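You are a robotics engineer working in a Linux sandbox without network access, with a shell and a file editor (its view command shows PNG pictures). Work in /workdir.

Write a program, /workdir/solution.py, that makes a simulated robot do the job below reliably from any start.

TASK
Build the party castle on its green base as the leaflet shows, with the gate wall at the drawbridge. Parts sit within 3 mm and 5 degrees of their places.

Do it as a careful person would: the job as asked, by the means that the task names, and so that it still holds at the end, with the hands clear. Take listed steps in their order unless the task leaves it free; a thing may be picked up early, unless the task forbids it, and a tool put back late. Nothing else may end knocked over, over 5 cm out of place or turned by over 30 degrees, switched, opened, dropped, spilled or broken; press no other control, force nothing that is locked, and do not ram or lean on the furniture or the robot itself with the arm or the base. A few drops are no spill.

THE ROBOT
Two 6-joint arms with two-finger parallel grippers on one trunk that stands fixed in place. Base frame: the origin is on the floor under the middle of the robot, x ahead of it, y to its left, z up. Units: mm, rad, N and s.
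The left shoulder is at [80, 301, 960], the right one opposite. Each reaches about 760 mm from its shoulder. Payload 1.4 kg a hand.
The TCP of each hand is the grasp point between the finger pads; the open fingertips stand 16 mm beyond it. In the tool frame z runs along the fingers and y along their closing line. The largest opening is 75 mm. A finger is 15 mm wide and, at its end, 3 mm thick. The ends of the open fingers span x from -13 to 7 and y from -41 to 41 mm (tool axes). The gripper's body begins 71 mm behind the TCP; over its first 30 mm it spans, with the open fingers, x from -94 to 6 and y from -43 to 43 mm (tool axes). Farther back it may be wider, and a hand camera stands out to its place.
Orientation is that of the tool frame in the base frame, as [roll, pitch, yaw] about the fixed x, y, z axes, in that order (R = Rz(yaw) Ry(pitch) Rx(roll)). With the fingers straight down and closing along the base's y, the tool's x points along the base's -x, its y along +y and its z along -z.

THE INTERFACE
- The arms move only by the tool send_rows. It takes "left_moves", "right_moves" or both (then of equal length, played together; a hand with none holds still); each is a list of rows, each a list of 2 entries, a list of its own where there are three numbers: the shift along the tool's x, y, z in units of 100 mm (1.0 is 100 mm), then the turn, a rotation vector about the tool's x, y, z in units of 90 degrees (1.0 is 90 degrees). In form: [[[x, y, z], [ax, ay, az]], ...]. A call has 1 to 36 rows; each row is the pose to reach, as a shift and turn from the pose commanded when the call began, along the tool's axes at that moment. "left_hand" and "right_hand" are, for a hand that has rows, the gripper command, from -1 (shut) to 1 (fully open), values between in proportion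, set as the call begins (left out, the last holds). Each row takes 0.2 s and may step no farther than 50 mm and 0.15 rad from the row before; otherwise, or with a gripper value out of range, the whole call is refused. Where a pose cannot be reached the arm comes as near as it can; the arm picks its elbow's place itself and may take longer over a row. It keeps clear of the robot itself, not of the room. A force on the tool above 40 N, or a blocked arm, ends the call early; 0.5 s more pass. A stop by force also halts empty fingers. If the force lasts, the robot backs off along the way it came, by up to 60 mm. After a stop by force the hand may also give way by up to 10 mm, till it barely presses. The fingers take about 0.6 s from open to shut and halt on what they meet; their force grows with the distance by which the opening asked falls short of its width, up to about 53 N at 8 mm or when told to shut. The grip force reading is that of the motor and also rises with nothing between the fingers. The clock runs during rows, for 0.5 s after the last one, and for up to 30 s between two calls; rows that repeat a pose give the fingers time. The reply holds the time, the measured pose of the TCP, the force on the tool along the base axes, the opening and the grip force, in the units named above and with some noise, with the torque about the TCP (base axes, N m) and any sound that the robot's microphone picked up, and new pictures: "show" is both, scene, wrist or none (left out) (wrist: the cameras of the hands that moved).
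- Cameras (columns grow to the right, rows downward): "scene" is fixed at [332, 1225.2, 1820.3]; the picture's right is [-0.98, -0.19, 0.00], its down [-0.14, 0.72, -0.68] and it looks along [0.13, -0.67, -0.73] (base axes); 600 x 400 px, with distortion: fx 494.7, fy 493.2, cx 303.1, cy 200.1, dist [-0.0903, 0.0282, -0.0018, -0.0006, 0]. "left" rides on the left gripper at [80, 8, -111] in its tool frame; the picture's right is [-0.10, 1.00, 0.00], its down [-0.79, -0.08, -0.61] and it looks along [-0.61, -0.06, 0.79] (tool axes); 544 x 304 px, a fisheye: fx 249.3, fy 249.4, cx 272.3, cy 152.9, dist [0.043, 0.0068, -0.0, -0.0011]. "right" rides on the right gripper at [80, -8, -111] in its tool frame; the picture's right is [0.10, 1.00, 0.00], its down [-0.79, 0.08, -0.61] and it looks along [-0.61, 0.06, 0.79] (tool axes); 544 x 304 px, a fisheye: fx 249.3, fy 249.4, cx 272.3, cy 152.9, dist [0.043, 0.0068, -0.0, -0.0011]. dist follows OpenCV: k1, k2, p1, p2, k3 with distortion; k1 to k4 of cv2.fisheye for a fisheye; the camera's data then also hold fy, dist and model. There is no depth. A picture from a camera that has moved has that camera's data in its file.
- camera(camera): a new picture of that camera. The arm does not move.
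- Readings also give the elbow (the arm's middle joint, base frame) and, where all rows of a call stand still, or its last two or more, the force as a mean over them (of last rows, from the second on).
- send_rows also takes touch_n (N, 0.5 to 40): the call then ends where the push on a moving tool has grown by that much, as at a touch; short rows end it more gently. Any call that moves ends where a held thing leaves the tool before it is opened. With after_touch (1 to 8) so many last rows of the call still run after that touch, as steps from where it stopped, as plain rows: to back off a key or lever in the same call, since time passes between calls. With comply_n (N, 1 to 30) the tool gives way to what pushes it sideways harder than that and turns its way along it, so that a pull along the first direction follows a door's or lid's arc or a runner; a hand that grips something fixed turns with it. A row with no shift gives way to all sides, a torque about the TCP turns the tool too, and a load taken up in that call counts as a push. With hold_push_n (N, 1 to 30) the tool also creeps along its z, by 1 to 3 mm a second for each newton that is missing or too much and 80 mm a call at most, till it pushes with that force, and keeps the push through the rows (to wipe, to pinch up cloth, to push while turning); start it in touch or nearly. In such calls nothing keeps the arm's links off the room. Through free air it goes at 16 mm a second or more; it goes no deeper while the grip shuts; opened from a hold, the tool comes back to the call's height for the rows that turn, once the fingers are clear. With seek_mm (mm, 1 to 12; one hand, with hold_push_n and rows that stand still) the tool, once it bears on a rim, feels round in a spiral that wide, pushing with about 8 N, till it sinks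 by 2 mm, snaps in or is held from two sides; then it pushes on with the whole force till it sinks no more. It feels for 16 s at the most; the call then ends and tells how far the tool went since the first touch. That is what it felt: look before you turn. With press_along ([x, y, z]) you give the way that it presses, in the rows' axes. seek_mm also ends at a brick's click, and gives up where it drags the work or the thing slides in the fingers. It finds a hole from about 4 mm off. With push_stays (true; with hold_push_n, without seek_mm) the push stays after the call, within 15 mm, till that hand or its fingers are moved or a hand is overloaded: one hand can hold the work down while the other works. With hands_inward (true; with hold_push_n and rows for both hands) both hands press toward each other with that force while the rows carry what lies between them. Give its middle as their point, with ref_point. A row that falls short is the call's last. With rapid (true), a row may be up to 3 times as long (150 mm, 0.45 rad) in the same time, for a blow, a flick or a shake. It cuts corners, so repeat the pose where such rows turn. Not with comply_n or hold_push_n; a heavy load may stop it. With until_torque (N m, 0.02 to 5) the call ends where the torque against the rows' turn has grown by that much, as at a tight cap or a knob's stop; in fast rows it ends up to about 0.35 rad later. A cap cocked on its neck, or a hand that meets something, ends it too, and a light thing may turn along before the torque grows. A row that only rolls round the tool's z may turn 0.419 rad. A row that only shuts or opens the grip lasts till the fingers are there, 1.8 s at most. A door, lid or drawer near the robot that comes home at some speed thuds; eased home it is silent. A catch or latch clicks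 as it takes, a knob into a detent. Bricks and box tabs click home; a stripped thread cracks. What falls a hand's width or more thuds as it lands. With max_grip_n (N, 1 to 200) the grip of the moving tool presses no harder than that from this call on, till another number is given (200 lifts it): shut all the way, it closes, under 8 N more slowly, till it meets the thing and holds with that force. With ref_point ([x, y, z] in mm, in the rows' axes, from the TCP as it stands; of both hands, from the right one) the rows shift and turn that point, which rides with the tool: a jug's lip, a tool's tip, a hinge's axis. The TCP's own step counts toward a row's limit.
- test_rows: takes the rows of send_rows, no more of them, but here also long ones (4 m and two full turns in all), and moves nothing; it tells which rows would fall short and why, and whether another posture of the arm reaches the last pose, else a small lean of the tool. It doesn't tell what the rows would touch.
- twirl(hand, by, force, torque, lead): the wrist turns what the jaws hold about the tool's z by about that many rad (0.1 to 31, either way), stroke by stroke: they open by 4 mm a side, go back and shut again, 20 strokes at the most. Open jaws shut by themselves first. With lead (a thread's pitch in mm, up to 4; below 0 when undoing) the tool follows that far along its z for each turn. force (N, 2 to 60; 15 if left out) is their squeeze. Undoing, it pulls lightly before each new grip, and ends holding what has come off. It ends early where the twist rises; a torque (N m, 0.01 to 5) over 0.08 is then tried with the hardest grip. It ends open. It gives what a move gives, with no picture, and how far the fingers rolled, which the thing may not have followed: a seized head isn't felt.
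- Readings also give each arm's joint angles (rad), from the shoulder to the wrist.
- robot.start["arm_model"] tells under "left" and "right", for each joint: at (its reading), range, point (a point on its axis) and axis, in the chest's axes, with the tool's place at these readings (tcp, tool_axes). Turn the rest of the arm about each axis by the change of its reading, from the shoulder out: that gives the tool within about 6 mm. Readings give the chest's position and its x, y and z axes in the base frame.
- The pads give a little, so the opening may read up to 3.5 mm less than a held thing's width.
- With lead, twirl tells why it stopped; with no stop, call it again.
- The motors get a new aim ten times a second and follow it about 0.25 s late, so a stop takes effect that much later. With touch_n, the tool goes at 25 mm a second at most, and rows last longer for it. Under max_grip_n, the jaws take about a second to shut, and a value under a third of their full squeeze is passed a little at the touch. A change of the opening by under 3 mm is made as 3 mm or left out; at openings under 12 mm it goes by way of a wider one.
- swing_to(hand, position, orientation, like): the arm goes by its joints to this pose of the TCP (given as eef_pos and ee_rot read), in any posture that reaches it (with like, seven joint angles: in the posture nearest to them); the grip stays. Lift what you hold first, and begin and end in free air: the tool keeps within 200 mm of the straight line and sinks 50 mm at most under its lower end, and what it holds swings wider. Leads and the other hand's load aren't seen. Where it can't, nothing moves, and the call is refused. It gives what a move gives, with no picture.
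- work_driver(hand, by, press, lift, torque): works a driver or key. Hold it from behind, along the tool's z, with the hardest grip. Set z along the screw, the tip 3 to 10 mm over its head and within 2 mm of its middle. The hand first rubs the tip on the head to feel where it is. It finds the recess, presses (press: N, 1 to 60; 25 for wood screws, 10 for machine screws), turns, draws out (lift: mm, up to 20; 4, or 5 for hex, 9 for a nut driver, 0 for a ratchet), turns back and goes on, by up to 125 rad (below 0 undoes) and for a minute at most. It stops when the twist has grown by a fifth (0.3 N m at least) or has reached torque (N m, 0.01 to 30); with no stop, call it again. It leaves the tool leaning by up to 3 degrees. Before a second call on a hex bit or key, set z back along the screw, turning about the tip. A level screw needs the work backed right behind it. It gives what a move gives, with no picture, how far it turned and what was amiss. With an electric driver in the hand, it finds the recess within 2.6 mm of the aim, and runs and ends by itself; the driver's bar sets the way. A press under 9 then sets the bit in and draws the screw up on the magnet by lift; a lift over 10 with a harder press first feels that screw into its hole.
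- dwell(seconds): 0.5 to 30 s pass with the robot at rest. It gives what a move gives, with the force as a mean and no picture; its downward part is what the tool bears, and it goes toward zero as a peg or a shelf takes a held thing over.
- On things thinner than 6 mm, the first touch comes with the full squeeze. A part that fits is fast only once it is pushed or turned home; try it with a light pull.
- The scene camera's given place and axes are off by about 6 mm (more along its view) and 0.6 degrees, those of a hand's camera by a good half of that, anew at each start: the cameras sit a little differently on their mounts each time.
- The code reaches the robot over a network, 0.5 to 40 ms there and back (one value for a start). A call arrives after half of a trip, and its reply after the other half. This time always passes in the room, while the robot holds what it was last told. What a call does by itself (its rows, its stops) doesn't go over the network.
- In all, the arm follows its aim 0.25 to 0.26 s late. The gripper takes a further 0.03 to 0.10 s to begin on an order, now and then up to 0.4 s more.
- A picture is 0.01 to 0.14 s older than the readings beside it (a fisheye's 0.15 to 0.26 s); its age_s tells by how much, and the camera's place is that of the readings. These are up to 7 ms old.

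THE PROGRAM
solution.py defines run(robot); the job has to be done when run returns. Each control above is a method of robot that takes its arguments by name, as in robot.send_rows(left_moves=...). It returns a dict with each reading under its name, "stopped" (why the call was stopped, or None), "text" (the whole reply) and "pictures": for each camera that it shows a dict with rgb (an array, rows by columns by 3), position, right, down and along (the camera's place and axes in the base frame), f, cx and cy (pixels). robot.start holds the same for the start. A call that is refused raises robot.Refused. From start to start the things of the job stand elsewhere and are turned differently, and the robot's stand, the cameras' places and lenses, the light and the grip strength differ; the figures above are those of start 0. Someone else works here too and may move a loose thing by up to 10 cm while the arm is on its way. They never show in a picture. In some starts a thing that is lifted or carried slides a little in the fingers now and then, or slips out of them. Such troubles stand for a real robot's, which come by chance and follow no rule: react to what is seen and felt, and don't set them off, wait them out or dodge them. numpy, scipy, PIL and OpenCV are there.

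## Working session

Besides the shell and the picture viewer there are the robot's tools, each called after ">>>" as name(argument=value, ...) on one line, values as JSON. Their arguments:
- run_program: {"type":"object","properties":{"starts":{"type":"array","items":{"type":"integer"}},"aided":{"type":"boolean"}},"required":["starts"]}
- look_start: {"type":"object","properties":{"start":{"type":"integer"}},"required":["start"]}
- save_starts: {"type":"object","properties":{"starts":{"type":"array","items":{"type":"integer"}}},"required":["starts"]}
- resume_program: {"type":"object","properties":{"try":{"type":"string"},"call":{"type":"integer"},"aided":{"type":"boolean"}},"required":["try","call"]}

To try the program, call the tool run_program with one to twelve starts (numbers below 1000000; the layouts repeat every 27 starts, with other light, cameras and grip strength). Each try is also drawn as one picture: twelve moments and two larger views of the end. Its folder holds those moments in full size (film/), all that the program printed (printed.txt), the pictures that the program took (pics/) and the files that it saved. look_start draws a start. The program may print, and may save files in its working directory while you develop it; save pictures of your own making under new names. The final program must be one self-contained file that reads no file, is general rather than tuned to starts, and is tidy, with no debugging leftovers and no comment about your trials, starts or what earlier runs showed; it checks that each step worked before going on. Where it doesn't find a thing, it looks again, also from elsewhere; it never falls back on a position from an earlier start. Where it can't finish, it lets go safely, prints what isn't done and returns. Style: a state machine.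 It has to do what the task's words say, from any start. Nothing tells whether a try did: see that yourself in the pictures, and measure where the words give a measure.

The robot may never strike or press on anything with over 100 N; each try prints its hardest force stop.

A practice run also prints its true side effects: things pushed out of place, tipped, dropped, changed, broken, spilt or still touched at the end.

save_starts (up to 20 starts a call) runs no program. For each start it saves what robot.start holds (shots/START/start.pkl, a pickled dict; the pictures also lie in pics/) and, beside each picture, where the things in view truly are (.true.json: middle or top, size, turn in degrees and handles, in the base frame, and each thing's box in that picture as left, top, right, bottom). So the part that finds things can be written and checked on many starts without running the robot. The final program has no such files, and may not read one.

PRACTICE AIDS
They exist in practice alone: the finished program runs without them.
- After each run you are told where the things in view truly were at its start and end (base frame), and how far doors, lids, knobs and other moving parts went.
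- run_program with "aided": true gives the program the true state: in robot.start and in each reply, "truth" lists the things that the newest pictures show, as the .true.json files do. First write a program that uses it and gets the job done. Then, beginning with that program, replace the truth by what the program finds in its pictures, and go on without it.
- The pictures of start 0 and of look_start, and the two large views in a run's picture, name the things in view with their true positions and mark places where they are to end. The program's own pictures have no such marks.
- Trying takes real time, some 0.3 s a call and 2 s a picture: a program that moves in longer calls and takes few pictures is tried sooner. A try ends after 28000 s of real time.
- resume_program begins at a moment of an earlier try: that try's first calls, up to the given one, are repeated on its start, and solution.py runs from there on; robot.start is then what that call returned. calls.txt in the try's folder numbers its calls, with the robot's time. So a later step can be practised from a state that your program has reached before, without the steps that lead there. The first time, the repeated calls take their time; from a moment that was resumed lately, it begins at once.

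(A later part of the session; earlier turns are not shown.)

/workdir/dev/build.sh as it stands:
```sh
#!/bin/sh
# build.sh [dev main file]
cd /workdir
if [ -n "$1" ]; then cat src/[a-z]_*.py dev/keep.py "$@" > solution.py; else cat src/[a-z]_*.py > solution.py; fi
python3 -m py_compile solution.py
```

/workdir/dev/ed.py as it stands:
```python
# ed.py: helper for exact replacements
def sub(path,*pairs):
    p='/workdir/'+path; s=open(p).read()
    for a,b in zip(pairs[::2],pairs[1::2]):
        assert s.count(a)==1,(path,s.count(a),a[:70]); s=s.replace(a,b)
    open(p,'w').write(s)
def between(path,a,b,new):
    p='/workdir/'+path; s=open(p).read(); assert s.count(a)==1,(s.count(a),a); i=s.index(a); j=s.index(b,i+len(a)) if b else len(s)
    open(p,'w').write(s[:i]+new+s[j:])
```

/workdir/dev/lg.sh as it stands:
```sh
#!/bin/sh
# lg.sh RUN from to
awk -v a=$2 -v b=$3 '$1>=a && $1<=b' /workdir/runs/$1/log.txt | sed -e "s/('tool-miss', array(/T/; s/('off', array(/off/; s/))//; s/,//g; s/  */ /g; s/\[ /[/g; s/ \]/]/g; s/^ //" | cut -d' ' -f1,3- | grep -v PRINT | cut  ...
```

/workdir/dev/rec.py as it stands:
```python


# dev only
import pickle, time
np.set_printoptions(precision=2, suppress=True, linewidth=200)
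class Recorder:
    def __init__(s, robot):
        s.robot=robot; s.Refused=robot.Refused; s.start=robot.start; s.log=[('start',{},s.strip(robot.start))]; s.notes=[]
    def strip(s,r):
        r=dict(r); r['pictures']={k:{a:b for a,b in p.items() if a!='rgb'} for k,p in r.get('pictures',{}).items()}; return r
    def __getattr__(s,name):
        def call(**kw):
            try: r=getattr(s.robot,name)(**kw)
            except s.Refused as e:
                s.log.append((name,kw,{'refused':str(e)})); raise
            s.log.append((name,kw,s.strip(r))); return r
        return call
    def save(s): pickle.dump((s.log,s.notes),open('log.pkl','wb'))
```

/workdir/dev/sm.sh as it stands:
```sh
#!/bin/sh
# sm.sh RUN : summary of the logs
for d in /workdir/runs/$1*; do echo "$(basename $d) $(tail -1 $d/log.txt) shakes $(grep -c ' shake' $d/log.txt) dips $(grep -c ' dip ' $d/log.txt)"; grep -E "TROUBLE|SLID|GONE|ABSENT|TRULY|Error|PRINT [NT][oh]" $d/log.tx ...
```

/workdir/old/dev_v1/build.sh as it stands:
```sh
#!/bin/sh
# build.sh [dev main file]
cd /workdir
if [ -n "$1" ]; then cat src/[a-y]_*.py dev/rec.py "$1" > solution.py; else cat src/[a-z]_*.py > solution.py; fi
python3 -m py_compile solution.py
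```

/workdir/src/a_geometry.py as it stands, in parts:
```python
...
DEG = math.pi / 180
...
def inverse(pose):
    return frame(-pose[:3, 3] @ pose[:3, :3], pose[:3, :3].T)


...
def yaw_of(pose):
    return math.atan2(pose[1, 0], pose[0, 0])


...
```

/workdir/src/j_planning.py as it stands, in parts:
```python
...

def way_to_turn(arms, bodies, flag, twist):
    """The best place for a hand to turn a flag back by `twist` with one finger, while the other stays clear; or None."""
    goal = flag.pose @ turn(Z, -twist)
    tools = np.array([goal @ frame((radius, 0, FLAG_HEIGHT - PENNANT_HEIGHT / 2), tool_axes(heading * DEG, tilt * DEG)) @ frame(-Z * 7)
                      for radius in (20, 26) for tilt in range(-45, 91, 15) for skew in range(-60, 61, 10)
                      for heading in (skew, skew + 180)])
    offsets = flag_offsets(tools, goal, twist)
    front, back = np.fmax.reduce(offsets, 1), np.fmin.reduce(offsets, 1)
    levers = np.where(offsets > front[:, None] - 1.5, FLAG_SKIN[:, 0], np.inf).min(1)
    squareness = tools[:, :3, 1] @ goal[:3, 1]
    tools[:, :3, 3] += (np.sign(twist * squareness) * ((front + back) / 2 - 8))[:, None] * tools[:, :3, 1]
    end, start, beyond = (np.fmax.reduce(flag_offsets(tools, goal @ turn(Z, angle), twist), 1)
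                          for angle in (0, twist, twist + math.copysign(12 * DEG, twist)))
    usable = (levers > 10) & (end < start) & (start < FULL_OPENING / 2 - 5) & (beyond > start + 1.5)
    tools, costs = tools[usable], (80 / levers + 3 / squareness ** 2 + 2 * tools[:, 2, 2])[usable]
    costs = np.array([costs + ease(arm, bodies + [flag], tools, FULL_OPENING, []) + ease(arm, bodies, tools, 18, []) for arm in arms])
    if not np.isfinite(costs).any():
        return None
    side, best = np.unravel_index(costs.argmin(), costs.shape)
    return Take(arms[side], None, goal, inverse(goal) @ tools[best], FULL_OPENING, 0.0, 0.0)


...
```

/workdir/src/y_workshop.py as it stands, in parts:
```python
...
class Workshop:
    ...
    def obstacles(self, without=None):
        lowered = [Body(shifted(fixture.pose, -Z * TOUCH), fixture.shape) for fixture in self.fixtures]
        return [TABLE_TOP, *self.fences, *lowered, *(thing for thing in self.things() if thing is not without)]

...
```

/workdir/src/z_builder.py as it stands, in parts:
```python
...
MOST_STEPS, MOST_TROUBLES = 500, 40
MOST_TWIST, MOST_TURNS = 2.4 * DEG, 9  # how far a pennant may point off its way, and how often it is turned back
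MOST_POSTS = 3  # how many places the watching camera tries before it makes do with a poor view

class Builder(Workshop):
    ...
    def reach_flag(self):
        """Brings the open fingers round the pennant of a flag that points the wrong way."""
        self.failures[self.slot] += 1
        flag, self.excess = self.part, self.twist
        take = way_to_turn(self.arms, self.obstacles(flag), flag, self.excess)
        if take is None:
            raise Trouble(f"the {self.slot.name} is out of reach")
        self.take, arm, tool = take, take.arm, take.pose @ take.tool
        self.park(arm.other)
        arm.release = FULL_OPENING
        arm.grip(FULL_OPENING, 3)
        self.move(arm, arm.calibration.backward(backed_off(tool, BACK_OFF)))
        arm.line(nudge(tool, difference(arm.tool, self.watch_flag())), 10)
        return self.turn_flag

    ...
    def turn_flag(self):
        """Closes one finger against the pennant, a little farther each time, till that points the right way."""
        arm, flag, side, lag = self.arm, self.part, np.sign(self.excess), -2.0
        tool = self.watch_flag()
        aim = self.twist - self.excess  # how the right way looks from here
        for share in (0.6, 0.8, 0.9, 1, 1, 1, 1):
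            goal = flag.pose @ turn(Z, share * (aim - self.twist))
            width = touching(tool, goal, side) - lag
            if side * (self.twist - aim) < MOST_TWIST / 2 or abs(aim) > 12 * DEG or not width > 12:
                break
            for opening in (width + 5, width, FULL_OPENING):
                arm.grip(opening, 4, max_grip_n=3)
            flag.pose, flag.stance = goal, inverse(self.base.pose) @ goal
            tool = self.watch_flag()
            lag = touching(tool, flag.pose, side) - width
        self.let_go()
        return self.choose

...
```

```bash
cd /workdir && cat > /tmp/e.py <<'E'
exec(open('dev/ed.py').read())
p='src/j_planning.py'
sub(p,'''def way_to_turn(arms, bodies, flag, twist):
    """The best place for a hand to turn a flag back by `twist` with one finger, while the other stays clear; or None."""''',
'''def way_to_turn(arms, bodies, flag, twist, rank):
    """A place for a hand to turn a flag back by `twist` with one finger, while the other stays clear: the best one
    if `rank` is 0, or else one so far down the list. None if there is none."""''')
sub(p,'''    if not np.isfinite(costs).any():
        return None
    side, best = np.unravel_index(costs.argmin(), costs.shape)
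''','''    count = np.isfinite(costs).sum()
    if not count:
        return None
    side, best = np.unravel_index(np.argsort(costs, None)[rank % count], costs.shape)
''')
p='src/z_builder.py'
sub(p,'''MOST_TWIST, MOST_TURNS = 2.4 * DEG, 9  # how far a pennant may point off its way, and how often it is turned back
''','''MOST_TWIST = 2.4 * DEG  # how far a pennant may point off its way
MOST_TURNS, TURN_STEP = 12, 25 * DEG  # how often it is turned back, and how far at a time
''')
sub(p,'''        flag, self.excess = self.part, self.twist
        take = way_to_turn(self.arms, self.obstacles(flag), flag, self.excess)
''','''        flag, self.excess = self.part, self.twist / math.ceil(abs(self.twist) / TURN_STEP)
        take = way_to_turn(self.arms, self.obstacles(flag), flag, self.excess, 4 * max(0, self.failures[self.slot] - 5))
''')
sub(p,'''        aim = self.twist - self.excess  # how the right way looks from here
''','''        aim = self.twist - self.excess  # how the way that it is to point looks from here
        unclear = abs(aim - yaw_of(inverse(self.base.pose) @ self.take.pose)) > 12 * DEG
''')
sub(p,'''or abs(aim) > 12 * DEG or not width > 12:''','''or unclear or not width > 12:''')
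sub(p,'''        """Closes one finger against the pennant, a little farther each time, till that points the right way."""''','''        """Closes one finger against the pennant, a little farther each time, till that has turned as planned."""''')
E
python3 /tmp/e.py; echo "parts=99 troubles=3 views=1 resume=/workdir/runs/062_start322/ck_1033.pkl" > dev/options.txt && dev/build.sh dev/m_run.py && dev/lg.sh 061_start295 722 760 170 | head -30
```

```text
722 grip 72.0 -> 71.6 F [2.7 -2.5 1.1]
723 CHECK_PLACE
725 castle base 45:81/128:166 [0.2 -0.2 -0.] part 92:92/48:49 cam 1.6 1.2 off [-0.3 0.3 0.9 -0.1 0.2 1.2] true [-2 -2 -1] L0
725 CHOOSE
725 -> back right roof [435 -317 766] right pinch [0. 0. 10.7] tilt 30 in part 30 skew 0 open 75.0 rest None cpu 0
725 APPROACH
730 GRASP
730 confirm purple roof True [0.6 -2.6 -0.3 -0.1 -0.3 -0.] 92:92 T[-66.8 99.1 168.9 15.6 9.4 6.9] true [-3 0 0] L0
732 confirm purple roof True [0. 1. 1.1 -0.2 -0.4 0.] 92:92/92:94 T[-15.8 7.5 50. 0.4 1. 0.1] true [-2 -1 -1] L0
734 confirm purple roof True [-1.2 0.6 -0.2 -0.1 0.1 -0.] 92:92/90:94/73:77 T[-6.1 3.6 17.6 0.1 0.7 0.4] true [-1 -2 -1] L0
736 confirm purple roof True [0.3 0.3 -0.1 0.1 -0. 0.] 92:92/89:92/73:77/53:63 T[0.5 0.5 0.9 -0.2 0.2 0.5] true [-2 -2 -1] L0
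737 grip 0 -> 52.7 F [-2. 0.6 1.6]
738 TROUBLE stopped in row 5 (right hand): the held thing left the tool; the commanded pose is now the measured one 
738 RECOVER
741 CHOOSE
741 INSPECT
746 TRULY MOVED tower roof [450. -324. 766.]
757 seen None 123:149/146:177/84:106/61:72 true [-2 -2 0] L0 Y-0
757 seen back right tower 224:258/169:187/41:74/89:145 [0.3 -0.2 -0.2 0.2 0.1 0.5] true [-2 -2 0] L0 Y0
757 seen back left tower 80:124/127:184/0:0/27:27 [0.1 0. -0.1 0.1 0.2 0.8] true [-2 -2 0] L0 Y-0
757 seen front left tower 129:204/9:10/131:142/186:201 [-0.1 -0.1 -0.1 -0.1 0.1 -0.4] true [-2 -3 0] L0 Y0
757 seen front right tower 252:269/0:1/168:198/180:186 [0.3 0. -0.2 0.1 0.2 0.4] true [-2 -1 0] L0 Y0
757 seen right wall 60:70/45:50/1:1/7:8 [-0.2 -0. 0.1 0.5 -0.3 -0.3] true [-3 -2 0] L0 Y-0
757 seen left wall 1:1/69:74/0:0/0:0 [0.1 0.2 0. 0.1 0.1 0.3] true [-3 -2 0] L0 Y-1
757 seen back wall 28:37/80:80/34:42/0:0 [-0.1 0.2 0.3 0.3 0.3 -0.3] true [-3 -2 0] L0 Y0
757 seen gate 28:41/30:30/59:62/37:40 [-0.2 -0.4 0.2 0.2 0.2 0.1] true [-2 -2 0] L0 Y-0
757 seen front left roof 73:74/53:57/54:54/66:67 [-0.4 0.3 0.3 0. 0.2 -0.2] true [-3 -3 0] L0
757 seen back left roof 72:75/25:28/25:25/43:46 [0.7 0. 0. -0.2 0.3 -0.2] true [-3 -3 0] L0
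757 seen front right roof 76:90/24:24/56:57/72:73 [0.1 -0.1 0.3 0.1 -0.4 -0.2] true [-3 -1 0] L0
757 CHOOSE
```

>>> resume_program(try="062_start322", call=1033, aided=true)

```text
start 322: the program ran to its end; ended at 1820 s after 92 calls; force stops 0; side effects: none; picture: runs/063_start322/film.png
truly, at the start (base frame, mm): castle base middle [505.0, 53.0, 739.0], turned -104.0 degrees; castle tower middle [483.0, 582.0, 785.0], turned -138.0 degrees; castle wall middle [548.0, -190.0, 770.0], turned -90.0 degrees; tower roof middle [367.0, 460.0, 762.0], turned -102.0 degrees; castle flag middle [437.0, 263.0, 769.0], turned -90.0 degrees; castle tower middle [535.0, 365.0, 794.0], turned -94.0 degrees; castle wall middle [424.0, -189.0, 770.0], turned -90.0 degrees; tower roof middle [433.0, -320.0, 766.0], turned -70.0 degrees; castle flag middle [499.0, 263.0, 769.0], turned -90.0 degrees; castle tower middle [716.0, 561.0, 752.0], turned 149.0 degrees; castle wall middle [610.0, -191.0, 770.0], turned -90.0 degrees; tower roof middle [596.0, -410.0, 757.0], turned -106.0 degrees; castle flag middle [561.0, 263.0, 769.0], turned -90.0 degrees; castle tower middle [659.0, 361.0, 794.0], turned -6.0 degrees; gate wall middle [486.0, -190.0, 778.0], turned -90.0 degrees; tower roof middle [449.0, 444.0, 766.0], turned -2.0 degrees
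truly, at the end (base frame, mm): castle base middle [505.0, 53.0, 739.0], turned -104.0 degrees; castle tower middle [594.0, 103.0, 795.0], turned 167.0 degrees; castle wall middle [492.0, -17.0, 779.0], turned 166.0 degrees; tower roof middle [595.0, 104.0, 867.0], turned -135.0 degrees; castle flag middle [557.0, -50.0, 904.0], turned -103.0 degrees; castle tower middle [458.0, 137.0, 795.0], turned 166.0 degrees; castle wall middle [525.0, 120.0, 779.0], turned -14.0 degrees; tower roof middle [458.0, 137.0, 867.0], turned 32.0 degrees; castle flag middle [453.0, 121.0, 904.0], turned -103.0 degrees; castle tower middle [425.0, 0.0, 795.0], turned 76.0 degrees; castle wall middle [578.0, 36.0, 779.0], turned -104.0 degrees; tower roof middle [561.0, -33.0, 867.0], turned 33.0 degrees; castle flag middle [420.0, -16.0, 904.0], turned -105.0 degrees; castle tower middle [561.0, -33.0, 795.0], turned -13.0 degrees; gate wall middle [442.0, 68.0, 787.0], turned -103.0 degrees; tower roof middle [425.0, 1.0, 867.0], turned -101.0 degrees
16 placed
```

```bash
cd /workdir && grep -nE "look |twist|REACH_FLAG|END|PRINT" runs/063_start322/log.txt | sed 's/  */ /g' | cut -d: -f2- | cut -c1-120 | head -50
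```

```text
1039 1653 look back left flag 2 twist 50.0 lean 4.1 share 0.90 93:95/85:99 true [ -50 -141 1] L4 Y-49 [-0.3 -0.5 0.8] [-
1039 1653 REACH_FLAG
1042 1657 flag twist 49.0 lean 2.7 43:59 tool-miss [-5.8 32.7 38.2 0.4 0.8 0.3] touch nan true [ -50 -142 0] L4 Y-48
1044 1659 flag twist 50.2 lean 3.5 99:103 tool-miss [-0.8 -2.4 3.1 -0. -0.1 -0.4] touch 48.6 true [ -50 -142 0] L4 Y-49
1048 1666 flag twist 42.4 lean 2.0 71:79 tool-miss [-0.7 -2.7 1.1 -0.1 0.1 -0.1] touch 37.1 true [ -47 -141 0] L4 Y-42
1052 1673 flag twist 38.3 lean 2.3 70:79 tool-miss [-0.7 -2.7 1.1 -0.1 0.1 -0.1] touch 31.7 true [ -46 -140 0] L4 Y-37
1056 1680 flag twist 29.3 lean 2.5 56:57 tool-miss [-0.8 -2.8 1.2 -0.2 0.1 -0. ] touch 20.8 true [ -44 -140 0] L4 Y-28
1062 1697 look back left flag 2 twist 32.8 lean 4.2 share 0.89 87:94/93:109 true [ -45 -139 1] L4 Y-32 [-0.1 -0.5 0.9] [
1062 1697 REACH_FLAG
1067 1710 flag twist 27.3 lean 3.0 97:105 tool-miss [-18.2 -20.9 46.4 -0.4 0.4 -0.1] touch nan true [ -43 -139 0] L4 Y-2
1069 1713 flag twist 26.9 lean 3.5 97:102 tool-miss [-0.6 -2. 2.6 0.1 0.4 -0.2] touch 40.7 true [ -43 -138 0] L4 Y-26
1073 1719 flag twist 21.0 lean 2.7 97:103 tool-miss [ 0.7 -0.5 4.5 0.4 -0.1 -0.2] touch 32.9 true [ -41 -139 0] L4 Y-20
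1077 1726 flag twist 8.6 lean 3.0 99:103 tool-miss [ 0.6 -0.2 4.6 0.4 -0.2 -0.1] touch 17.8 true [ -37 -139 0] L4 Y-8
1085 1741 look back left flag 2 twist 12.0 lean 3.5 share 0.95 87:94/53:53 true [ -38 -139 0] L4 Y-11 [-0.1 -0.5 0.9] [-
1085 1741 REACH_FLAG
1090 1753 flag twist 12.8 lean 2.9 1:97 tool-miss [-19.7 -20.3 45.1 -0.4 0.5 0.1] touch nan true [ -37 -138 1] L4 Y-12
1092 1756 flag twist 8.7 lean 2.8 103:103 tool-miss [-1.4 -1.6 0.8 -0. 0.4 -0.5] touch 35.9 true [ -37 -139 0] L4 Y-8
1096 1763 flag twist 2.2 lean 3.2 103:103 tool-miss [-1. -1.1 1.6 0.1 0.2 -0.4] touch 29.0 true [-139 32 0] L3 Y-2
1100 1770 flag twist -4.1 lean 3.1 102:104 tool-miss [-0.8 -0.7 1.9 0.1 0.1 -0.3] touch 20.9 true [-137 31 0] L3 Y5
1108 1785 look back left flag 2 twist -2.5 lean 3.4 share 0.97 89:94/55:55 true [-138 31 0] L3 Y3 [ 0. -0.5 0.9] [-0. -0
1108 1785 REACH_FLAG
1111 1793 flag twist -3.2 lean 3.3 92:104 tool-miss [-9.9 32.6 39.6 0.3 0.6 0.6] touch nan true [-138 31 0] L3 Y4
1113 1795 flag twist -1.1 lean 3.7 97:102 tool-miss [ 0.8 -0.4 5.2 -0. -0.3 -0.1] touch 36.7 true [-138 31 0] L3 Y2
1117 1802 flag twist 2.2 lean 3.7 102:103 tool-miss [ 2.1 -0.5 6.3 -0.1 -0.7 -0. ] touch 32.4 true [-140 32 0] L3 Y-1
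1123 1814 look back left flag 2 twist 1.7 lean 3.3 share 0.94 89:93/28:31 true [-140 32 0] L3 Y-1 [ 0.2 -0.5 0.8] [-0.2 
1125 1820 PRINT The castle is built.
1125 1820 END placed 16 troubles 0 cpu 8
```

```bash
cd /workdir && echo "parts=99 troubles=8 views=1" > dev/options.txt && dev/build.sh dev/m_run.py && rm -rf old/src_064 && cp -r src old/src_064 && df -h /workdir | tail -1
```

```text
/dev/vda        252G   16G   66G  20% /
```

>>> run_program(starts=[326,327,328,329,330,331,332,333,334,335,336,337], aided=true)

```text
start 326: the program ran to its end; ended at 1354 s after 833 calls; force stops 0; side effects: castle roof1 on the floor; picture: runs/064_start326/film.png
truly, at the start (base frame, mm): castle base middle [379.0, 66.0, 739.0], turned -167.0 degrees; castle tower middle [398.0, 470.0, 794.0], turned 98.0 degrees; castle wall middle [412.0, -201.0, 770.0], turned -87.0 degrees; tower roof middle [260.0, 456.0, 766.0], turned 92.0 degrees; castle flag middle [287.0, 263.0, 769.0], turned -90.0 degrees; castle tower middle [447.0, 370.0, 794.0], turned -128.0 degrees; castle wall middle [288.0, -208.0, 770.0], turned -87.0 degrees; tower roof middle [224.0, -200.0, 763.0], turned 97.0 degrees; castle flag middle [349.0, 263.0, 769.0], turned -90.0 degrees; castle tower middle [568.0, 514.0, 785.0], turned 75.0 degrees; castle wall middle [474.0, -198.0, 770.0], turned -87.0 degrees; tower roof middle [329.0, -354.0, 766.0], turned 102.0 degrees; castle flag middle [411.0, 263.0, 769.0], turned -90.0 degrees; castle tower middle [326.0, 553.0, 785.0], turned -63.0 degrees; gate wall middle [350.0, -205.0, 778.0], turned -87.0 degrees; tower roof middle [226.0, 262.0, 763.0], turned -55.0 degrees
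truly, at the end (base frame, mm): castle base middle [379.0, 66.0, 739.0], turned -167.0 degrees; castle tower middle [327.0, -23.0, 795.0], turned 13.0 degrees; castle wall middle [395.0, -7.0, 779.0], turned -167.0 degrees; tower roof middle [464.0, 9.0, 867.0], turned 58.0 degrees; castle flag middle [287.0, 263.0, 769.0], turned -90.0 degrees; castle tower middle [464.0, 9.0, 795.0], turned 103.0 degrees; castle wall middle [448.0, 77.0, 779.0], turned -77.0 degrees; castle flag middle [349.0, 263.0, 769.0], turned -90.0 degrees; castle tower middle [296.0, 113.0, 795.0], turned -77.0 degrees; castle wall middle [312.0, 45.0, 779.0], turned -77.0 degrees; tower roof middle [432.0, 145.0, 867.0], turned 126.0 degrees; castle flag middle [411.0, 263.0, 769.0], turned -90.0 degrees; castle tower middle [432.0, 145.0, 795.0], turned -167.0 degrees; gate wall middle [364.0, 129.0, 787.0], turned -167.0 degrees; tower roof middle [296.0, 114.0, 867.0], turned 36.0 degrees; castle flag middle [473.0, 263.0, 769.0], turned -90.0 degrees
11 placed

start 327: the program ran to its end; ended at 1557 s after 967 calls; force stops 0; side effects: none; picture: runs/064_start327/film.png
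truly, at the start (base frame, mm): castle base middle [426.0, 105.0, 739.0], turned -8.0 degrees; castle tower middle [458.0, 508.0, 794.0], turned 86.0 degrees; castle wall middle [459.0, -173.0, 770.0], turned -93.0 degrees; tower roof middle [335.0, 500.0, 766.0], turned -90.0 degrees; castle flag middle [337.0, 313.0, 769.0], turned -90.0 degrees; castle tower middle [483.0, 413.0, 794.0], turned -44.0 degrees; castle wall middle [336.0, -168.0, 770.0], turned -93.0 degrees; tower roof middle [337.0, -278.0, 766.0], turned 167.0 degrees; castle flag middle [399.0, 313.0, 769.0], turned -90.0 degrees; castle tower middle [569.0, 500.0, 794.0], turned -76.0 degrees; castle wall middle [521.0, -176.0, 770.0], turned -93.0 degrees; tower roof middle [434.0, -336.0, 766.0], turned -11.0 degrees; castle flag middle [461.0, 313.0, 769.0], turned -90.0 degrees; castle tower middle [369.0, 650.0, 785.0], turned 77.0 degrees; gate wall middle [398.0, -171.0, 778.0], turned -93.0 degrees; tower roof middle [274.0, 338.0, 763.0], turned 165.0 degrees
truly, at the end (base frame, mm): castle base middle [426.0, 105.0, 739.0], turned -8.0 degrees; castle tower middle [348.0, 49.0, 795.0], turned 82.0 degrees; castle wall middle [496.0, 100.0, 779.0], turned -98.0 degrees; tower roof middle [486.0, 32.0, 867.0], turned -128.0 degrees; castle flag middle [382.0, 185.0, 904.0], turned -9.0 degrees; castle tower middle [505.0, 170.0, 795.0], turned -97.0 degrees; castle wall middle [435.0, 179.0, 779.0], turned -7.0 degrees; tower roof middle [505.0, 171.0, 867.0], turned 175.0 degrees; castle flag middle [503.0, 30.0, 904.0], turned -6.0 degrees; castle tower middle [366.0, 188.0, 795.0], turned -98.0 degrees; castle wall middle [357.0, 118.0, 779.0], turned -97.0 degrees; tower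 roof middle [348.0, 50.0, 867.0], turned -31.0 degrees; castle flag middle [365.0, 48.0, 904.0], turned -8.0 degrees; castle tower middle [487.0, 31.0, 795.0], turned -7.0 degrees; gate wall middle [417.0, 41.0, 787.0], turned 173.0 degrees; tower roof middle [366.0, 188.0, 867.0], turned -98.0 degrees
16 placed

start 328: the program ran to its end; ended at 1445 s after 911 calls; force stops 0; side effects: none; picture: runs/064_start328/film.png
truly, at the start (base frame, mm): castle base middle [500.0, 50.0, 739.0], turned -90.0 degrees; castle tower middle [575.0, 619.0, 785.0], turned -45.0 degrees; castle wall middle [503.0, -216.0, 770.0], turned -93.0 degrees; tower roof middle [406.0, 455.0, 766.0], turned 14.0 degrees; castle flag middle [387.0, 263.0, 769.0], turned -90.0 degrees; castle tower middle [485.0, 365.0, 794.0], turned -94.0 degrees; castle wall middle [379.0, -208.0, 770.0], turned -93.0 degrees; tower roof middle [371.0, -309.0, 766.0], turned -118.0 degrees; castle flag middle [449.0, 263.0, 769.0], turned -90.0 degrees; castle tower middle [547.0, 536.0, 785.0], turned 173.0 degrees; castle wall middle [565.0, -219.0, 770.0], turned -93.0 degrees; tower roof middle [667.0, -401.0, 757.0], turned 125.0 degrees; castle flag middle [511.0, 263.0, 769.0], turned -90.0 degrees; castle tower middle [584.0, 356.0, 794.0], turned 78.0 degrees; gate wall middle [441.0, -212.0, 778.0], turned -93.0 degrees; tower roof middle [329.0, 357.0, 764.0], turned 171.0 degrees
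truly, at the end (base frame, mm): castle base middle [500.0, 50.0, 739.0], turned -90.0 degrees; castle tower middle [575.0, -20.0, 795.0], turned -90.0 degrees; castle wall middle [575.0, 50.0, 779.0], turned -90.0 degrees; tower roof middle [575.0, 120.0, 867.0], turned -42.0 degrees; castle flag middle [574.0, -36.0, 904.0], turned -90.0 degrees; castle tower middle [435.0, -20.0, 795.0], turned 180.0 degrees; castle wall middle [504.0, 121.0, 779.0], turned 0.0 degrees; tower roof middle [434.0, 121.0, 867.0], turned -120.0 degrees; castle flag middle [435.0, -36.0, 904.0], turned -90.0 degrees; castle tower middle [575.0, 120.0, 795.0], turned 180.0 degrees; castle wall middle [504.0, -19.0, 779.0], turned 180.0 degrees; tower roof middle [574.0, -19.0, 867.0], turned 158.0 degrees; castle flag middle [435.0, 104.0, 904.0], turned -89.0 degrees; castle tower middle [435.0, 120.0, 795.0], turned 0.0 degrees; gate wall middle [435.0, 50.0, 787.0], turned -90.0 degrees; tower roof middle [435.0, -19.0, 867.0], turned -142.0 degrees
16 placed

start 329: the program ran to its end; ended at 1487 s after 922 calls; force stops 0; side effects: none; picture: runs/064_start329/film.png
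truly, at the start (base frame, mm): castle base middle [500.0, 50.0, 739.0], turned -90.0 degrees; castle tower middle [597.0, 359.0, 794.0], turned 127.0 degrees; castle wall middle [501.0, -186.0, 770.0], turned -78.0 degrees; tower roof middle [377.0, 525.0, 761.0], turned -91.0 degrees; castle flag middle [387.0, 263.0, 769.0], turned -90.0 degrees; castle tower middle [443.0, 357.0, 794.0], turned 7.0 degrees; castle wall middle [380.0, -212.0, 770.0], turned -78.0 degrees; tower roof middle [336.0, -333.0, 762.0], turned -35.0 degrees; castle flag middle [449.0, 263.0, 769.0], turned -90.0 degrees; castle tower middle [662.0, 504.0, 785.0], turned -7.0 degrees; castle wall middle [562.0, -172.0, 770.0], turned -78.0 degrees; tower roof middle [486.0, -365.0, 766.0], turned -103.0 degrees; castle flag middle [511.0, 263.0, 769.0], turned -90.0 degrees; castle tower middle [533.0, 598.0, 785.0], turned 107.0 degrees; gate wall middle [441.0, -199.0, 778.0], turned -78.0 degrees; tower roof middle [343.0, 198.0, 757.0], turned -172.0 degrees
truly, at the end (base frame, mm): castle base middle [500.0, 50.0, 739.0], turned -90.0 degrees; castle tower middle [575.0, 120.0, 795.0], turned 90.0 degrees; castle wall middle [506.0, 121.0, 779.0], turned 180.0 degrees; tower roof middle [575.0, 120.0, 867.0], turned 176.0 degrees; castle flag middle [574.0, -36.0, 904.0], turned -90.0 degrees; castle tower middle [435.0, 120.0, 795.0], turned -90.0 degrees; castle wall middle [575.0, 50.0, 779.0], turned -90.0 degrees; tower roof middle [575.0, -19.0, 867.0], turned -91.0 degrees; castle flag middle [434.0, -36.0, 904.0], turned -90.0 degrees; castle tower middle [575.0, -20.0, 795.0], turned -1.0 degrees; castle wall middle [505.0, -20.0, 779.0], turned -180.0 degrees;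 tower roof middle [435.0, 121.0, 867.0], turned -144.0 degrees; castle tower middle [435.0, -20.0, 795.0], turned 90.0 degrees; gate wall middle [434.0, 50.0, 787.0], turned -90.0 degrees; tower roof middle [434.0, -19.0, 867.0], turned 47.0 degrees; castle flag middle [574.0, 104.0, 904.0], turned -89.0 degrees
16 placed

start 330: the program ran to its end; ended at 1444 s after 950 calls; force stops 0; side effects: none; picture: runs/064_start330/film.png
truly, at the start (base frame, mm): castle base middle [475.0, 27.0, 739.0], turned -166.0 degrees; castle tower middle [383.0, 535.0, 752.0], turned 32.0 degrees; castle wall middle [517.0, -204.0, 770.0], turned -90.0 degrees; tower roof middle [572.0, 582.0, 757.0], turned -58.0 degrees; castle flag middle [397.0, 233.0, 769.0], turned -85.0 degrees; castle tower middle [461.0, 315.0, 794.0], turned 139.0 degrees; castle wall middle [393.0, -205.0, 770.0], turned -90.0 degrees; tower roof middle [528.0, -342.0, 766.0], turned -129.0 degrees; castle flag middle [459.0, 239.0, 769.0], turned -85.0 degrees; castle tower middle [320.0, 586.0, 785.0], turned 143.0 degrees; castle wall middle [579.0, -204.0, 770.0], turned -90.0 degrees; tower roof middle [701.0, -340.0, 757.0], turned 7.0 degrees; castle flag middle [520.0, 245.0, 769.0], turned -85.0 degrees; castle tower middle [680.0, 438.0, 752.0], turned -52.0 degrees; gate wall middle [455.0, -205.0, 778.0], turned -90.0 degrees; tower roof middle [326.0, 326.0, 763.0], turned 30.0 degrees
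truly, at the end (base frame, mm): castle base middle [475.0, 27.0, 739.0], turned -166.0 degrees; castle tower middle [391.0, 73.0, 795.0], turned -77.0 degrees; castle wall middle [493.0, -45.0, 779.0], turned -165.0 degrees; tower roof middle [561.0, -27.0, 867.0], turned -140.0 degrees; castle flag middle [545.0, -32.0, 904.0], turned -164.0 degrees; castle tower middle [561.0, -28.0, 795.0], turned 14.0 degrees; castle wall middle [544.0, 40.0, 779.0], turned -76.0 degrees; tower roof middle [426.0, -62.0, 867.0], turned 172.0 degrees; castle flag middle [375.0, 70.0, 905.0], turned -166.0 degrees; castle tower middle [527.0, 108.0, 795.0], turned 14.0 degrees; castle wall middle [409.0, 5.0, 779.0], turned -75.0 degrees; tower roof middle [527.0, 108.0, 867.0], turned 58.0 degrees; castle flag middle [510.0, 104.0, 904.0], turned -165.0 degrees; castle tower middle [425.0, -63.0, 795.0], turned -76.0 degrees; gate wall middle [458.0, 90.0, 787.0], turned -165.0 degrees; tower roof middle [391.0, 74.0, 867.0], turned -77.0 degrees
16 placed

start 331: the program ran to its end; ended at 1379 s after 876 calls; force stops 0; side effects: none; picture: runs/064_start331/film.png
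truly, at the start (base frame, mm): castle base middle [489.0, 43.0, 739.0], turned -130.0 degrees; castle tower middle [569.0, 388.0, 794.0], turned -88.0 degrees; castle wall middle [522.0, -220.0, 770.0], turned -95.0 degrees; tower roof middle [590.0, 589.0, 757.0], turned -94.0 degrees; castle flag middle [387.0, 263.0, 769.0], turned -90.0 degrees; castle tower middle [485.0, 365.0, 794.0], turned -94.0 degrees; castle wall middle [399.0, -209.0, 770.0], turned -95.0 degrees; tower roof middle [420.0, -346.0, 766.0], turned -95.0 degrees; castle flag middle [449.0, 263.0, 769.0], turned -90.0 degrees; castle tower middle [456.0, 602.0, 785.0], turned 8.0 degrees; castle wall middle [584.0, -225.0, 770.0], turned -95.0 degrees; tower roof middle [530.0, -389.0, 766.0], turned -68.0 degrees; castle flag middle [511.0, 263.0, 769.0], turned -90.0 degrees; castle tower middle [678.0, 523.0, 785.0], turned -163.0 degrees; gate wall middle [461.0, -214.0, 778.0], turned -95.0 degrees; tower roof middle [325.0, 339.0, 763.0], turned -145.0 degrees
truly, at the end (base frame, mm): castle base middle [489.0, 43.0, 739.0], turned -130.0 degrees; castle tower middle [394.0, 31.0, 795.0], turned 140.0 degrees; castle wall middle [447.0, -14.0, 779.0], turned 140.0 degrees; tower roof middle [591.0, 49.0, 867.0], turned -141.0 degrees; castle flag middle [490.0, -71.0, 904.0], turned -130.0 degrees; castle tower middle [484.0, 138.0, 795.0], turned -130.0 degrees; castle wall middle [537.0, 94.0, 779.0], turned -40.0 degrees; tower roof middle [501.0, -58.0, 867.0], turned -93.0 degrees; castle flag middle [579.0, 37.0, 904.0], turned -133.0 degrees; castle tower middle [501.0, -59.0, 795.0], turned -40.0 degrees; castle wall middle [546.0, -5.0, 779.0], turned -130.0 degrees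; tower roof middle [483.0, 138.0, 867.0], turned 27.0 degrees; castle flag middle [384.0, 17.0, 904.0], turned -128.0 degrees; castle tower middle [591.0, 49.0, 795.0], turned 140.0 degrees; gate wall middle [439.0, 85.0, 787.0], turned -129.0 degrees; tower roof middle [394.0, 31.0, 867.0], turned 58.0 degrees
16 placed

start 332: the program ran to its end; ended at 1312 s after 822 calls; force stops 0; side effects: none; picture: runs/064_start332/film.png
truly, at the start (base frame, mm): castle base middle [394.0, 15.0, 739.0], turned -82.0 degrees; castle tower middle [577.0, 301.0, 752.0], turned 53.0 degrees; castle wall middle [410.0, -242.0, 770.0], turned -96.0 degrees; tower roof middle [429.0, 404.0, 766.0], turned 95.0 degrees; castle flag middle [287.0, 213.0, 769.0], turned -90.0 degrees; castle tower middle [360.0, 302.0, 794.0], turned -99.0 degrees; castle wall middle [287.0, -229.0, 770.0], turned -96.0 degrees; tower roof middle [219.0, -251.0, 762.0], turned -89.0 degrees; castle flag middle [349.0, 213.0, 769.0], turned -90.0 degrees; castle tower middle [310.0, 495.0, 785.0], turned 56.0 degrees; castle wall middle [472.0, -248.0, 770.0], turned -96.0 degrees; tower roof middle [456.0, -435.0, 766.0], turned 120.0 degrees; castle flag middle [411.0, 213.0, 769.0], turned -90.0 degrees; castle tower middle [544.0, 483.0, 785.0], turned 94.0 degrees; gate wall middle [348.0, -236.0, 778.0], turned -96.0 degrees; tower roof middle [285.0, 315.0, 766.0], turned -90.0 degrees
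truly, at the end (base frame, mm): castle base middle [394.0, 15.0, 739.0], turned -82.0 degrees; castle tower middle [458.0, 95.0, 795.0], turned 8.0 degrees; castle wall middle [408.0, -54.0, 779.0], turned -172.0 degrees; tower roof middle [458.0, 96.0, 867.0], turned 27.0 degrees; castle flag middle [460.0, 79.0, 904.0], turned -82.0 degrees; castle tower middle [319.0, 75.0, 795.0], turned -172.0 degrees; castle wall middle [468.0, 26.0, 779.0], turned -82.0 degrees; tower roof middle [478.0, -44.0, 867.0], turned 171.0 degrees; castle flag middle [321.0, 59.0, 904.0], turned -81.0 degrees; castle tower middle [339.0, -63.0, 795.0], turned -82.0 degrees; castle wall middle [388.0, 85.0, 779.0], turned -172.0 degrees; tower roof middle [319.0, 75.0, 867.0], turned -164.0 degrees; castle flag middle [481.0, -60.0, 905.0], turned -81.0 degrees; castle tower middle [478.0, -43.0, 795.0], turned 8.0 degrees; gate wall middle [329.0, 6.0, 787.0], turned -82.0 degrees; tower roof middle [339.0, -63.0, 867.0], turned -115.0 degrees
16 placed

start 333: the program ran to its end; ended at 1746 s after 1060 calls; force stops 0; side effects: none; picture: runs/064_start333/film.png
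truly, at the start (base frame, mm): castle base middle [501.0, 48.0, 739.0], turned 71.0 degrees; castle tower middle [448.0, 581.0, 785.0], turned -156.0 degrees; castle wall middle [501.0, -193.0, 770.0], turned -89.0 degrees; tower roof middle [664.0, 397.0, 757.0], turned -89.0 degrees; castle flag middle [387.0, 263.0, 769.0], turned -90.0 degrees; castle tower middle [541.0, 358.0, 794.0], turned -14.0 degrees; castle wall middle [377.0, -195.0, 770.0], turned -89.0 degrees; tower roof middle [381.0, -319.0, 766.0], turned 29.0 degrees; castle flag middle [449.0, 263.0, 769.0], turned -90.0 degrees; castle tower middle [655.0, 601.0, 785.0], turned 37.0 degrees; castle wall middle [563.0, -193.0, 770.0], turned -89.0 degrees; tower roof middle [691.0, -371.0, 757.0], turned 15.0 degrees; castle flag middle [511.0, 263.0, 769.0], turned -90.0 degrees; castle tower middle [488.0, 463.0, 794.0], turned -90.0 degrees; gate wall middle [439.0, -194.0, 778.0], turned -89.0 degrees; tower roof middle [387.0, 429.0, 766.0], turned -164.0 degrees
truly, at the end (base frame, mm): castle base middle [501.0, 48.0, 739.0], turned 71.0 degrees; castle tower middle [408.0, 6.0, 795.0], turned 70.0 degrees; castle wall middle [429.0, 72.0, 779.0], turned -108.0 degrees; tower roof middle [584.0, 94.0, 867.0], turned -112.0 degrees; castle flag middle [545.0, -23.0, 904.0], turned 71.0 degrees; castle tower middle [585.0, 93.0, 795.0], turned -109.0 degrees; castle wall middle [517.0, 116.0, 779.0], turned -19.0 degrees; tower roof middle [540.0, -39.0, 867.0], turned 103.0 degrees; castle flag middle [590.0, 109.0, 904.0], turned 71.0 degrees; castle tower middle [540.0, -39.0, 795.0], turned -19.0 degrees; castle wall middle [473.0, -16.0, 779.0], turned 161.0 degrees; tower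 roof middle [452.0, 139.0, 867.0], turned 92.0 degrees; castle flag middle [457.0, 155.0, 905.0], turned 72.0 degrees; castle tower middle [452.0, 139.0, 795.0], turned 161.0 degrees; gate wall middle [562.0, 27.0, 787.0], turned -109.0 degrees; tower roof middle [407.0, 7.0, 867.0], turned 119.0 degrees
16 placed

start 334: the program ran to its end; ended at 1534 s after 952 calls; force stops 0; side effects: none; picture: runs/064_start334/film.png
truly, at the start (base frame, mm): castle base middle [490.0, 54.0, 739.0], turned 38.0 degrees; castle tower middle [626.0, 622.0, 785.0], turned 129.0 degrees; castle wall middle [511.0, -205.0, 770.0], turned -90.0 degrees; tower roof middle [374.0, 578.0, 757.0], turned -11.0 degrees; castle flag middle [387.0, 263.0, 769.0], turned -90.0 degrees; castle tower middle [530.0, 369.0, 794.0], turned -17.0 degrees; castle wall middle [387.0, -205.0, 770.0], turned -90.0 degrees; tower roof middle [323.0, -262.0, 763.0], turned -11.0 degrees; castle flag middle [449.0, 263.0, 769.0], turned -90.0 degrees; castle tower middle [575.0, 450.0, 794.0], turned -92.0 degrees; castle wall middle [573.0, -205.0, 770.0], turned -90.0 degrees; tower roof middle [485.0, -439.0, 757.0], turned 103.0 degrees; castle flag middle [511.0, 263.0, 769.0], turned -90.0 degrees; castle tower middle [683.0, 343.0, 785.0], turned -125.0 degrees; gate wall middle [449.0, -205.0, 778.0], turned -90.0 degrees; tower roof middle [385.0, 424.0, 766.0], turned 104.0 degrees
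truly, at the end (base frame, mm): castle base middle [490.0, 54.0, 739.0], turned 38.0 degrees; castle tower middle [389.0, 70.0, 795.0], turned 128.0 degrees; castle wall middle [431.0, 15.0, 779.0], turned -53.0 degrees; tower roof middle [586.0, 45.0, 867.0], turned 165.0 degrees; castle flag middle [512.0, 166.0, 904.0], turned 37.0 degrees; castle tower middle [499.0, 156.0, 795.0], turned 38.0 degrees; castle wall middle [542.0, 100.0, 779.0], turned -52.0 degrees; tower roof middle [474.0, -40.0, 867.0], turned -3.0 degrees; castle flag middle [401.0, 81.0, 905.0], turned 38.0 degrees; castle tower middle [585.0, 45.0, 795.0], turned 128.0 degrees; castle wall middle [444.0, 114.0, 779.0], turned -142.0 degrees; tower roof middle [499.0, 156.0, 867.0], turned -128.0 degrees; castle flag middle [599.0, 56.0, 904.0], turned 38.0 degrees; castle tower middle [474.0, -40.0, 795.0], turned -143.0 degrees; gate wall middle [530.0, 3.0, 787.0], turned -143.0 degrees; tower roof middle [388.0, 70.0, 867.0], turned 130.0 degrees
16 placed

start 335: the program ran to its end; ended at 1621 s after 982 calls; force stops 0; side effects: none; picture: runs/064_start335/film.png
truly, at the start (base frame, mm): castle base middle [451.0, 47.0, 739.0], turned 78.0 degrees; castle tower middle [378.0, 547.0, 785.0], turned -123.0 degrees; castle wall middle [502.0, -186.0, 770.0], turned -85.0 degrees; tower roof middle [679.0, 384.0, 757.0], turned 59.0 degrees; castle flag middle [387.0, 263.0, 769.0], turned -90.0 degrees; castle tower middle [481.0, 400.0, 794.0], turned 89.0 degrees; castle wall middle [378.0, -197.0, 770.0], turned -85.0 degrees; tower roof middle [342.0, -303.0, 766.0], turned -172.0 degrees; castle flag middle [449.0, 263.0, 769.0], turned -90.0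 degrees; castle tower middle [527.0, 569.0, 785.0], turned -13.0 degrees; castle wall middle [564.0, -180.0, 770.0], turned -85.0 degrees; tower roof middle [346.0, -421.0, 757.0], turned -168.0 degrees; castle flag middle [511.0, 263.0, 769.0], turned -90.0 degrees; castle tower middle [678.0, 501.0, 785.0], turned -35.0 degrees; gate wall middle [440.0, -191.0, 778.0], turned -85.0 degrees; tower roof middle [323.0, 387.0, 763.0], turned -131.0 degrees
truly, at the end (base frame, mm): castle base middle [451.0, 47.0, 739.0], turned 78.0 degrees; castle tower middle [499.0, -35.0, 795.0], turned 167.0 degrees; castle wall middle [431.0, -20.0, 779.0], turned 168.0 degrees; tower roof middle [529.0, 101.0, 867.0], turned -16.0 degrees; castle flag middle [531.0, 117.0, 904.0], turned 78.0 degrees; castle tower middle [529.0, 101.0, 795.0], turned 78.0 degrees; castle wall middle [460.0, 116.0, 779.0], turned -12.0 degrees; tower roof middle [500.0, -36.0, 867.0], turned 151.0 degrees; castle flag middle [396.0, 148.0, 904.0], turned 77.0 degrees; castle tower middle [363.0, -5.0, 795.0], turned -102.0 degrees; castle wall middle [377.0, 63.0, 779.0], turned -103.0 degrees; tower roof middle [392.0, 131.0, 867.0], turned -119.0 degrees; castle flag middle [365.0, 12.0, 904.0], turned 78.0 degrees; castle tower middle [393.0, 131.0, 795.0], turned -103.0 degrees; gate wall middle [515.0, 33.0, 787.0], turned -102.0 degrees; tower roof middle [362.0, -5.0, 867.0], turned 111.0 degrees
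16 placed

start 336: the program ran to its end; ended at 1497 s after 892 calls; force stops 0; side effects: none; picture: runs/064_start336/film.png
truly, at the start (base frame, mm): castle base middle [365.0, 21.0, 739.0], turned 73.0 degrees; castle tower middle [401.0, 442.0, 794.0], turned -77.0 degrees; castle wall middle [403.0, -243.0, 770.0], turned -90.0 degrees; tower roof middle [398.0, 589.0, 757.0], turned 30.0 degrees; castle flag middle [287.0, 213.0, 769.0], turned -90.0 degrees; castle tower middle [422.0, 315.0, 794.0], turned -15.0 degrees; castle wall middle [279.0, -242.0, 770.0], turned -90.0 degrees; tower roof middle [245.0, -346.0, 766.0], turned -111.0 degrees; castle flag middle [349.0, 213.0, 769.0], turned -90.0 degrees; castle tower middle [518.0, 520.0, 752.0], turned 155.0 degrees; castle wall middle [465.0, -243.0, 770.0], turned -90.0 degrees; tower roof middle [448.0, -481.0, 757.0], turned 36.0 degrees; castle flag middle [411.0, 213.0, 769.0], turned -90.0 degrees; castle tower middle [578.0, 388.0, 785.0], turned 113.0 degrees; gate wall middle [341.0, -243.0, 778.0], turned -90.0 degrees; tower roof middle [217.0, 366.0, 762.0], turned -107.0 degrees
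truly, at the end (base frame, mm): castle base middle [365.0, 21.0, 739.0], turned 73.0 degrees; castle tower middle [447.0, 70.0, 795.0], turned 164.0 degrees; castle wall middle [293.0, 42.0, 779.0], turned -107.0 degrees; tower roof middle [272.0, -24.0, 867.0], turned -91.0 degrees; castle flag middle [452.0, 86.0, 904.0], turned 75.0 degrees; castle tower middle [407.0, -65.0, 795.0], turned -107.0 degrees; castle wall middle [379.0, 90.0, 779.0], turned 163.0 degrees; tower roof middle [406.0, -64.0, 867.0], turned 176.0 degrees; castle flag middle [317.0, 126.0, 904.0], turned 73.0 degrees; castle tower middle [273.0, -24.0, 795.0], turned 163.0 degrees; castle wall middle [339.0, -44.0, 779.0], turned 163.0 degrees; tower roof middle [312.0, 110.0, 867.0], turned 112.0 degrees; castle flag middle [410.0, -48.0, 905.0], turned 74.0 degrees; castle tower middle [313.0, 110.0, 795.0], turned -17.0 degrees; gate wall middle [427.0, 2.0, 787.0], turned -107.0 degrees; tower roof middle [447.0, 69.0, 867.0], turned -36.0 degrees
16 placed

start 337: the program ran to its end; ended at 1367 s after 849 calls; force stops 0; side effects: none; picture: runs/064_start337/film.png
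truly, at the start (base frame, mm): castle base middle [372.0, 20.0, 739.0], turned -169.0 degrees; castle tower middle [493.0, 575.0, 785.0], turned -7.0 degrees; castle wall middle [408.0, -252.0, 770.0], turned -88.0 degrees; tower roof middle [576.0, 344.0, 757.0], turned 178.0 degrees; castle flag middle [288.0, 208.0, 769.0], turned -89.0 degrees; castle tower middle [454.0, 300.0, 794.0], turned -156.0 degrees; castle wall middle [284.0, -256.0, 770.0], turned -88.0 degrees; tower roof middle [221.0, -247.0, 763.0], turned -24.0 degrees; castle flag middle [350.0, 209.0, 769.0], turned -89.0 degrees; castle tower middle [516.0, 427.0, 794.0], turned -148.0 degrees; castle wall middle [470.0, -249.0, 770.0], turned -88.0 degrees; tower roof middle [430.0, -419.0, 766.0], turned -175.0 degrees; castle flag middle [412.0, 210.0, 769.0], turned -89.0 degrees; castle tower middle [368.0, 574.0, 785.0], turned -5.0 degrees; gate wall middle [346.0, -254.0, 778.0], turned -88.0 degrees; tower roof middle [251.0, 316.0, 766.0], turned 113.0 degrees
truly, at the end (base frame, mm): castle base middle [372.0, 19.0, 739.0], turned -169.0 degrees; castle tower middle [455.0, -41.0, 795.0], turned -79.0 degrees; castle wall middle [385.0, -54.0, 779.0], turned -169.0 degrees; tower roof middle [454.0, -41.0, 867.0], turned 109.0 degrees; castle flag middle [438.0, -44.0, 904.0], turned -170.0 degrees; castle tower middle [428.0, 96.0, 795.0], turned 101.0 degrees; castle wall middle [442.0, 28.0, 779.0], turned -79.0 degrees; tower roof middle [317.0, -66.0, 867.0], turned -132.0 degrees; castle flag middle [274.0, 67.0, 904.0], turned -169.0 degrees; castle tower middle [317.0, -67.0, 795.0], turned 101.0 degrees; castle wall middle [304.0, 1.0, 779.0], turned -79.0 degrees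; tower roof middle [428.0, 97.0, 867.0], turned -124.0 degrees; castle flag middle [411.0, 94.0, 904.0], turned -169.0 degrees; castle tower middle [291.0, 70.0, 795.0], turned -170.0 degrees; gate wall middle [360.0, 83.0, 787.0], turned -169.0 degrees; tower roof middle [291.0, 70.0, 867.0], turned -55.0 degrees
16 placed
```

```bash
cd /workdir && dev/sm.sh 064 130 12 | grep -v "SLID\|TRULY"
```

```text
064_start326  833   1354 END placed 11 troubles 1 cpu 142 shakes 33 dips 12
 541 878 TROUBLE stopped in row 15 (right hand): the held thing left the tool; the commanded pose is now the measured one 
 833 1354 PRINT Not done: back right roof, front left flag, front right flag, back right flag, back left flag
064_start327  967   1557 END placed 16 troubles 2 cpu 162 shakes 59 dips 16
 606 958 TROUBLE stopped in row 6 (left hand): the held thing left the tool; the commanded pose is now the measured one 
 646 1043 TROUBLE left hand out of reach, approached as far as the arm can: row 3 (row 3: the arm would meet the robot's body; sho
064_start328  911   1445 END placed 16 troubles 0 cpu 146 shakes 43 dips 18
064_start329  922   1487 END placed 16 troubles 0 cpu 144 shakes 46 dips 17
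064_start330  950   1444 END placed 16 troubles 0 cpu 151 shakes 67 dips 24
064_start331  876   1379 END placed 16 troubles 0 cpu 141 shakes 52 dips 17
064_start332  822   1312 END placed 16 troubles 0 cpu 166 shakes 44 dips 17
064_start333 1060   1746 END placed 16 troubles 0 cpu 179 shakes 62 dips 16
064_start334  952   1534 END placed 16 troubles 0 cpu 155 shakes 57 dips 16
064_start335  982   1621 END placed 16 troubles 0 cpu 174 shakes 51 dips 16
064_start336  892   1497 END placed 16 troubles 1 cpu 182 shakes 48 dips 17
 245 439 TROUBLE stopped in row 6 (left hand): the held thing left the tool; the commanded pose is now the measured one 
064_start337  849   1367 END placed 16 troubles 0 cpu 166 shakes 51 dips 16
```

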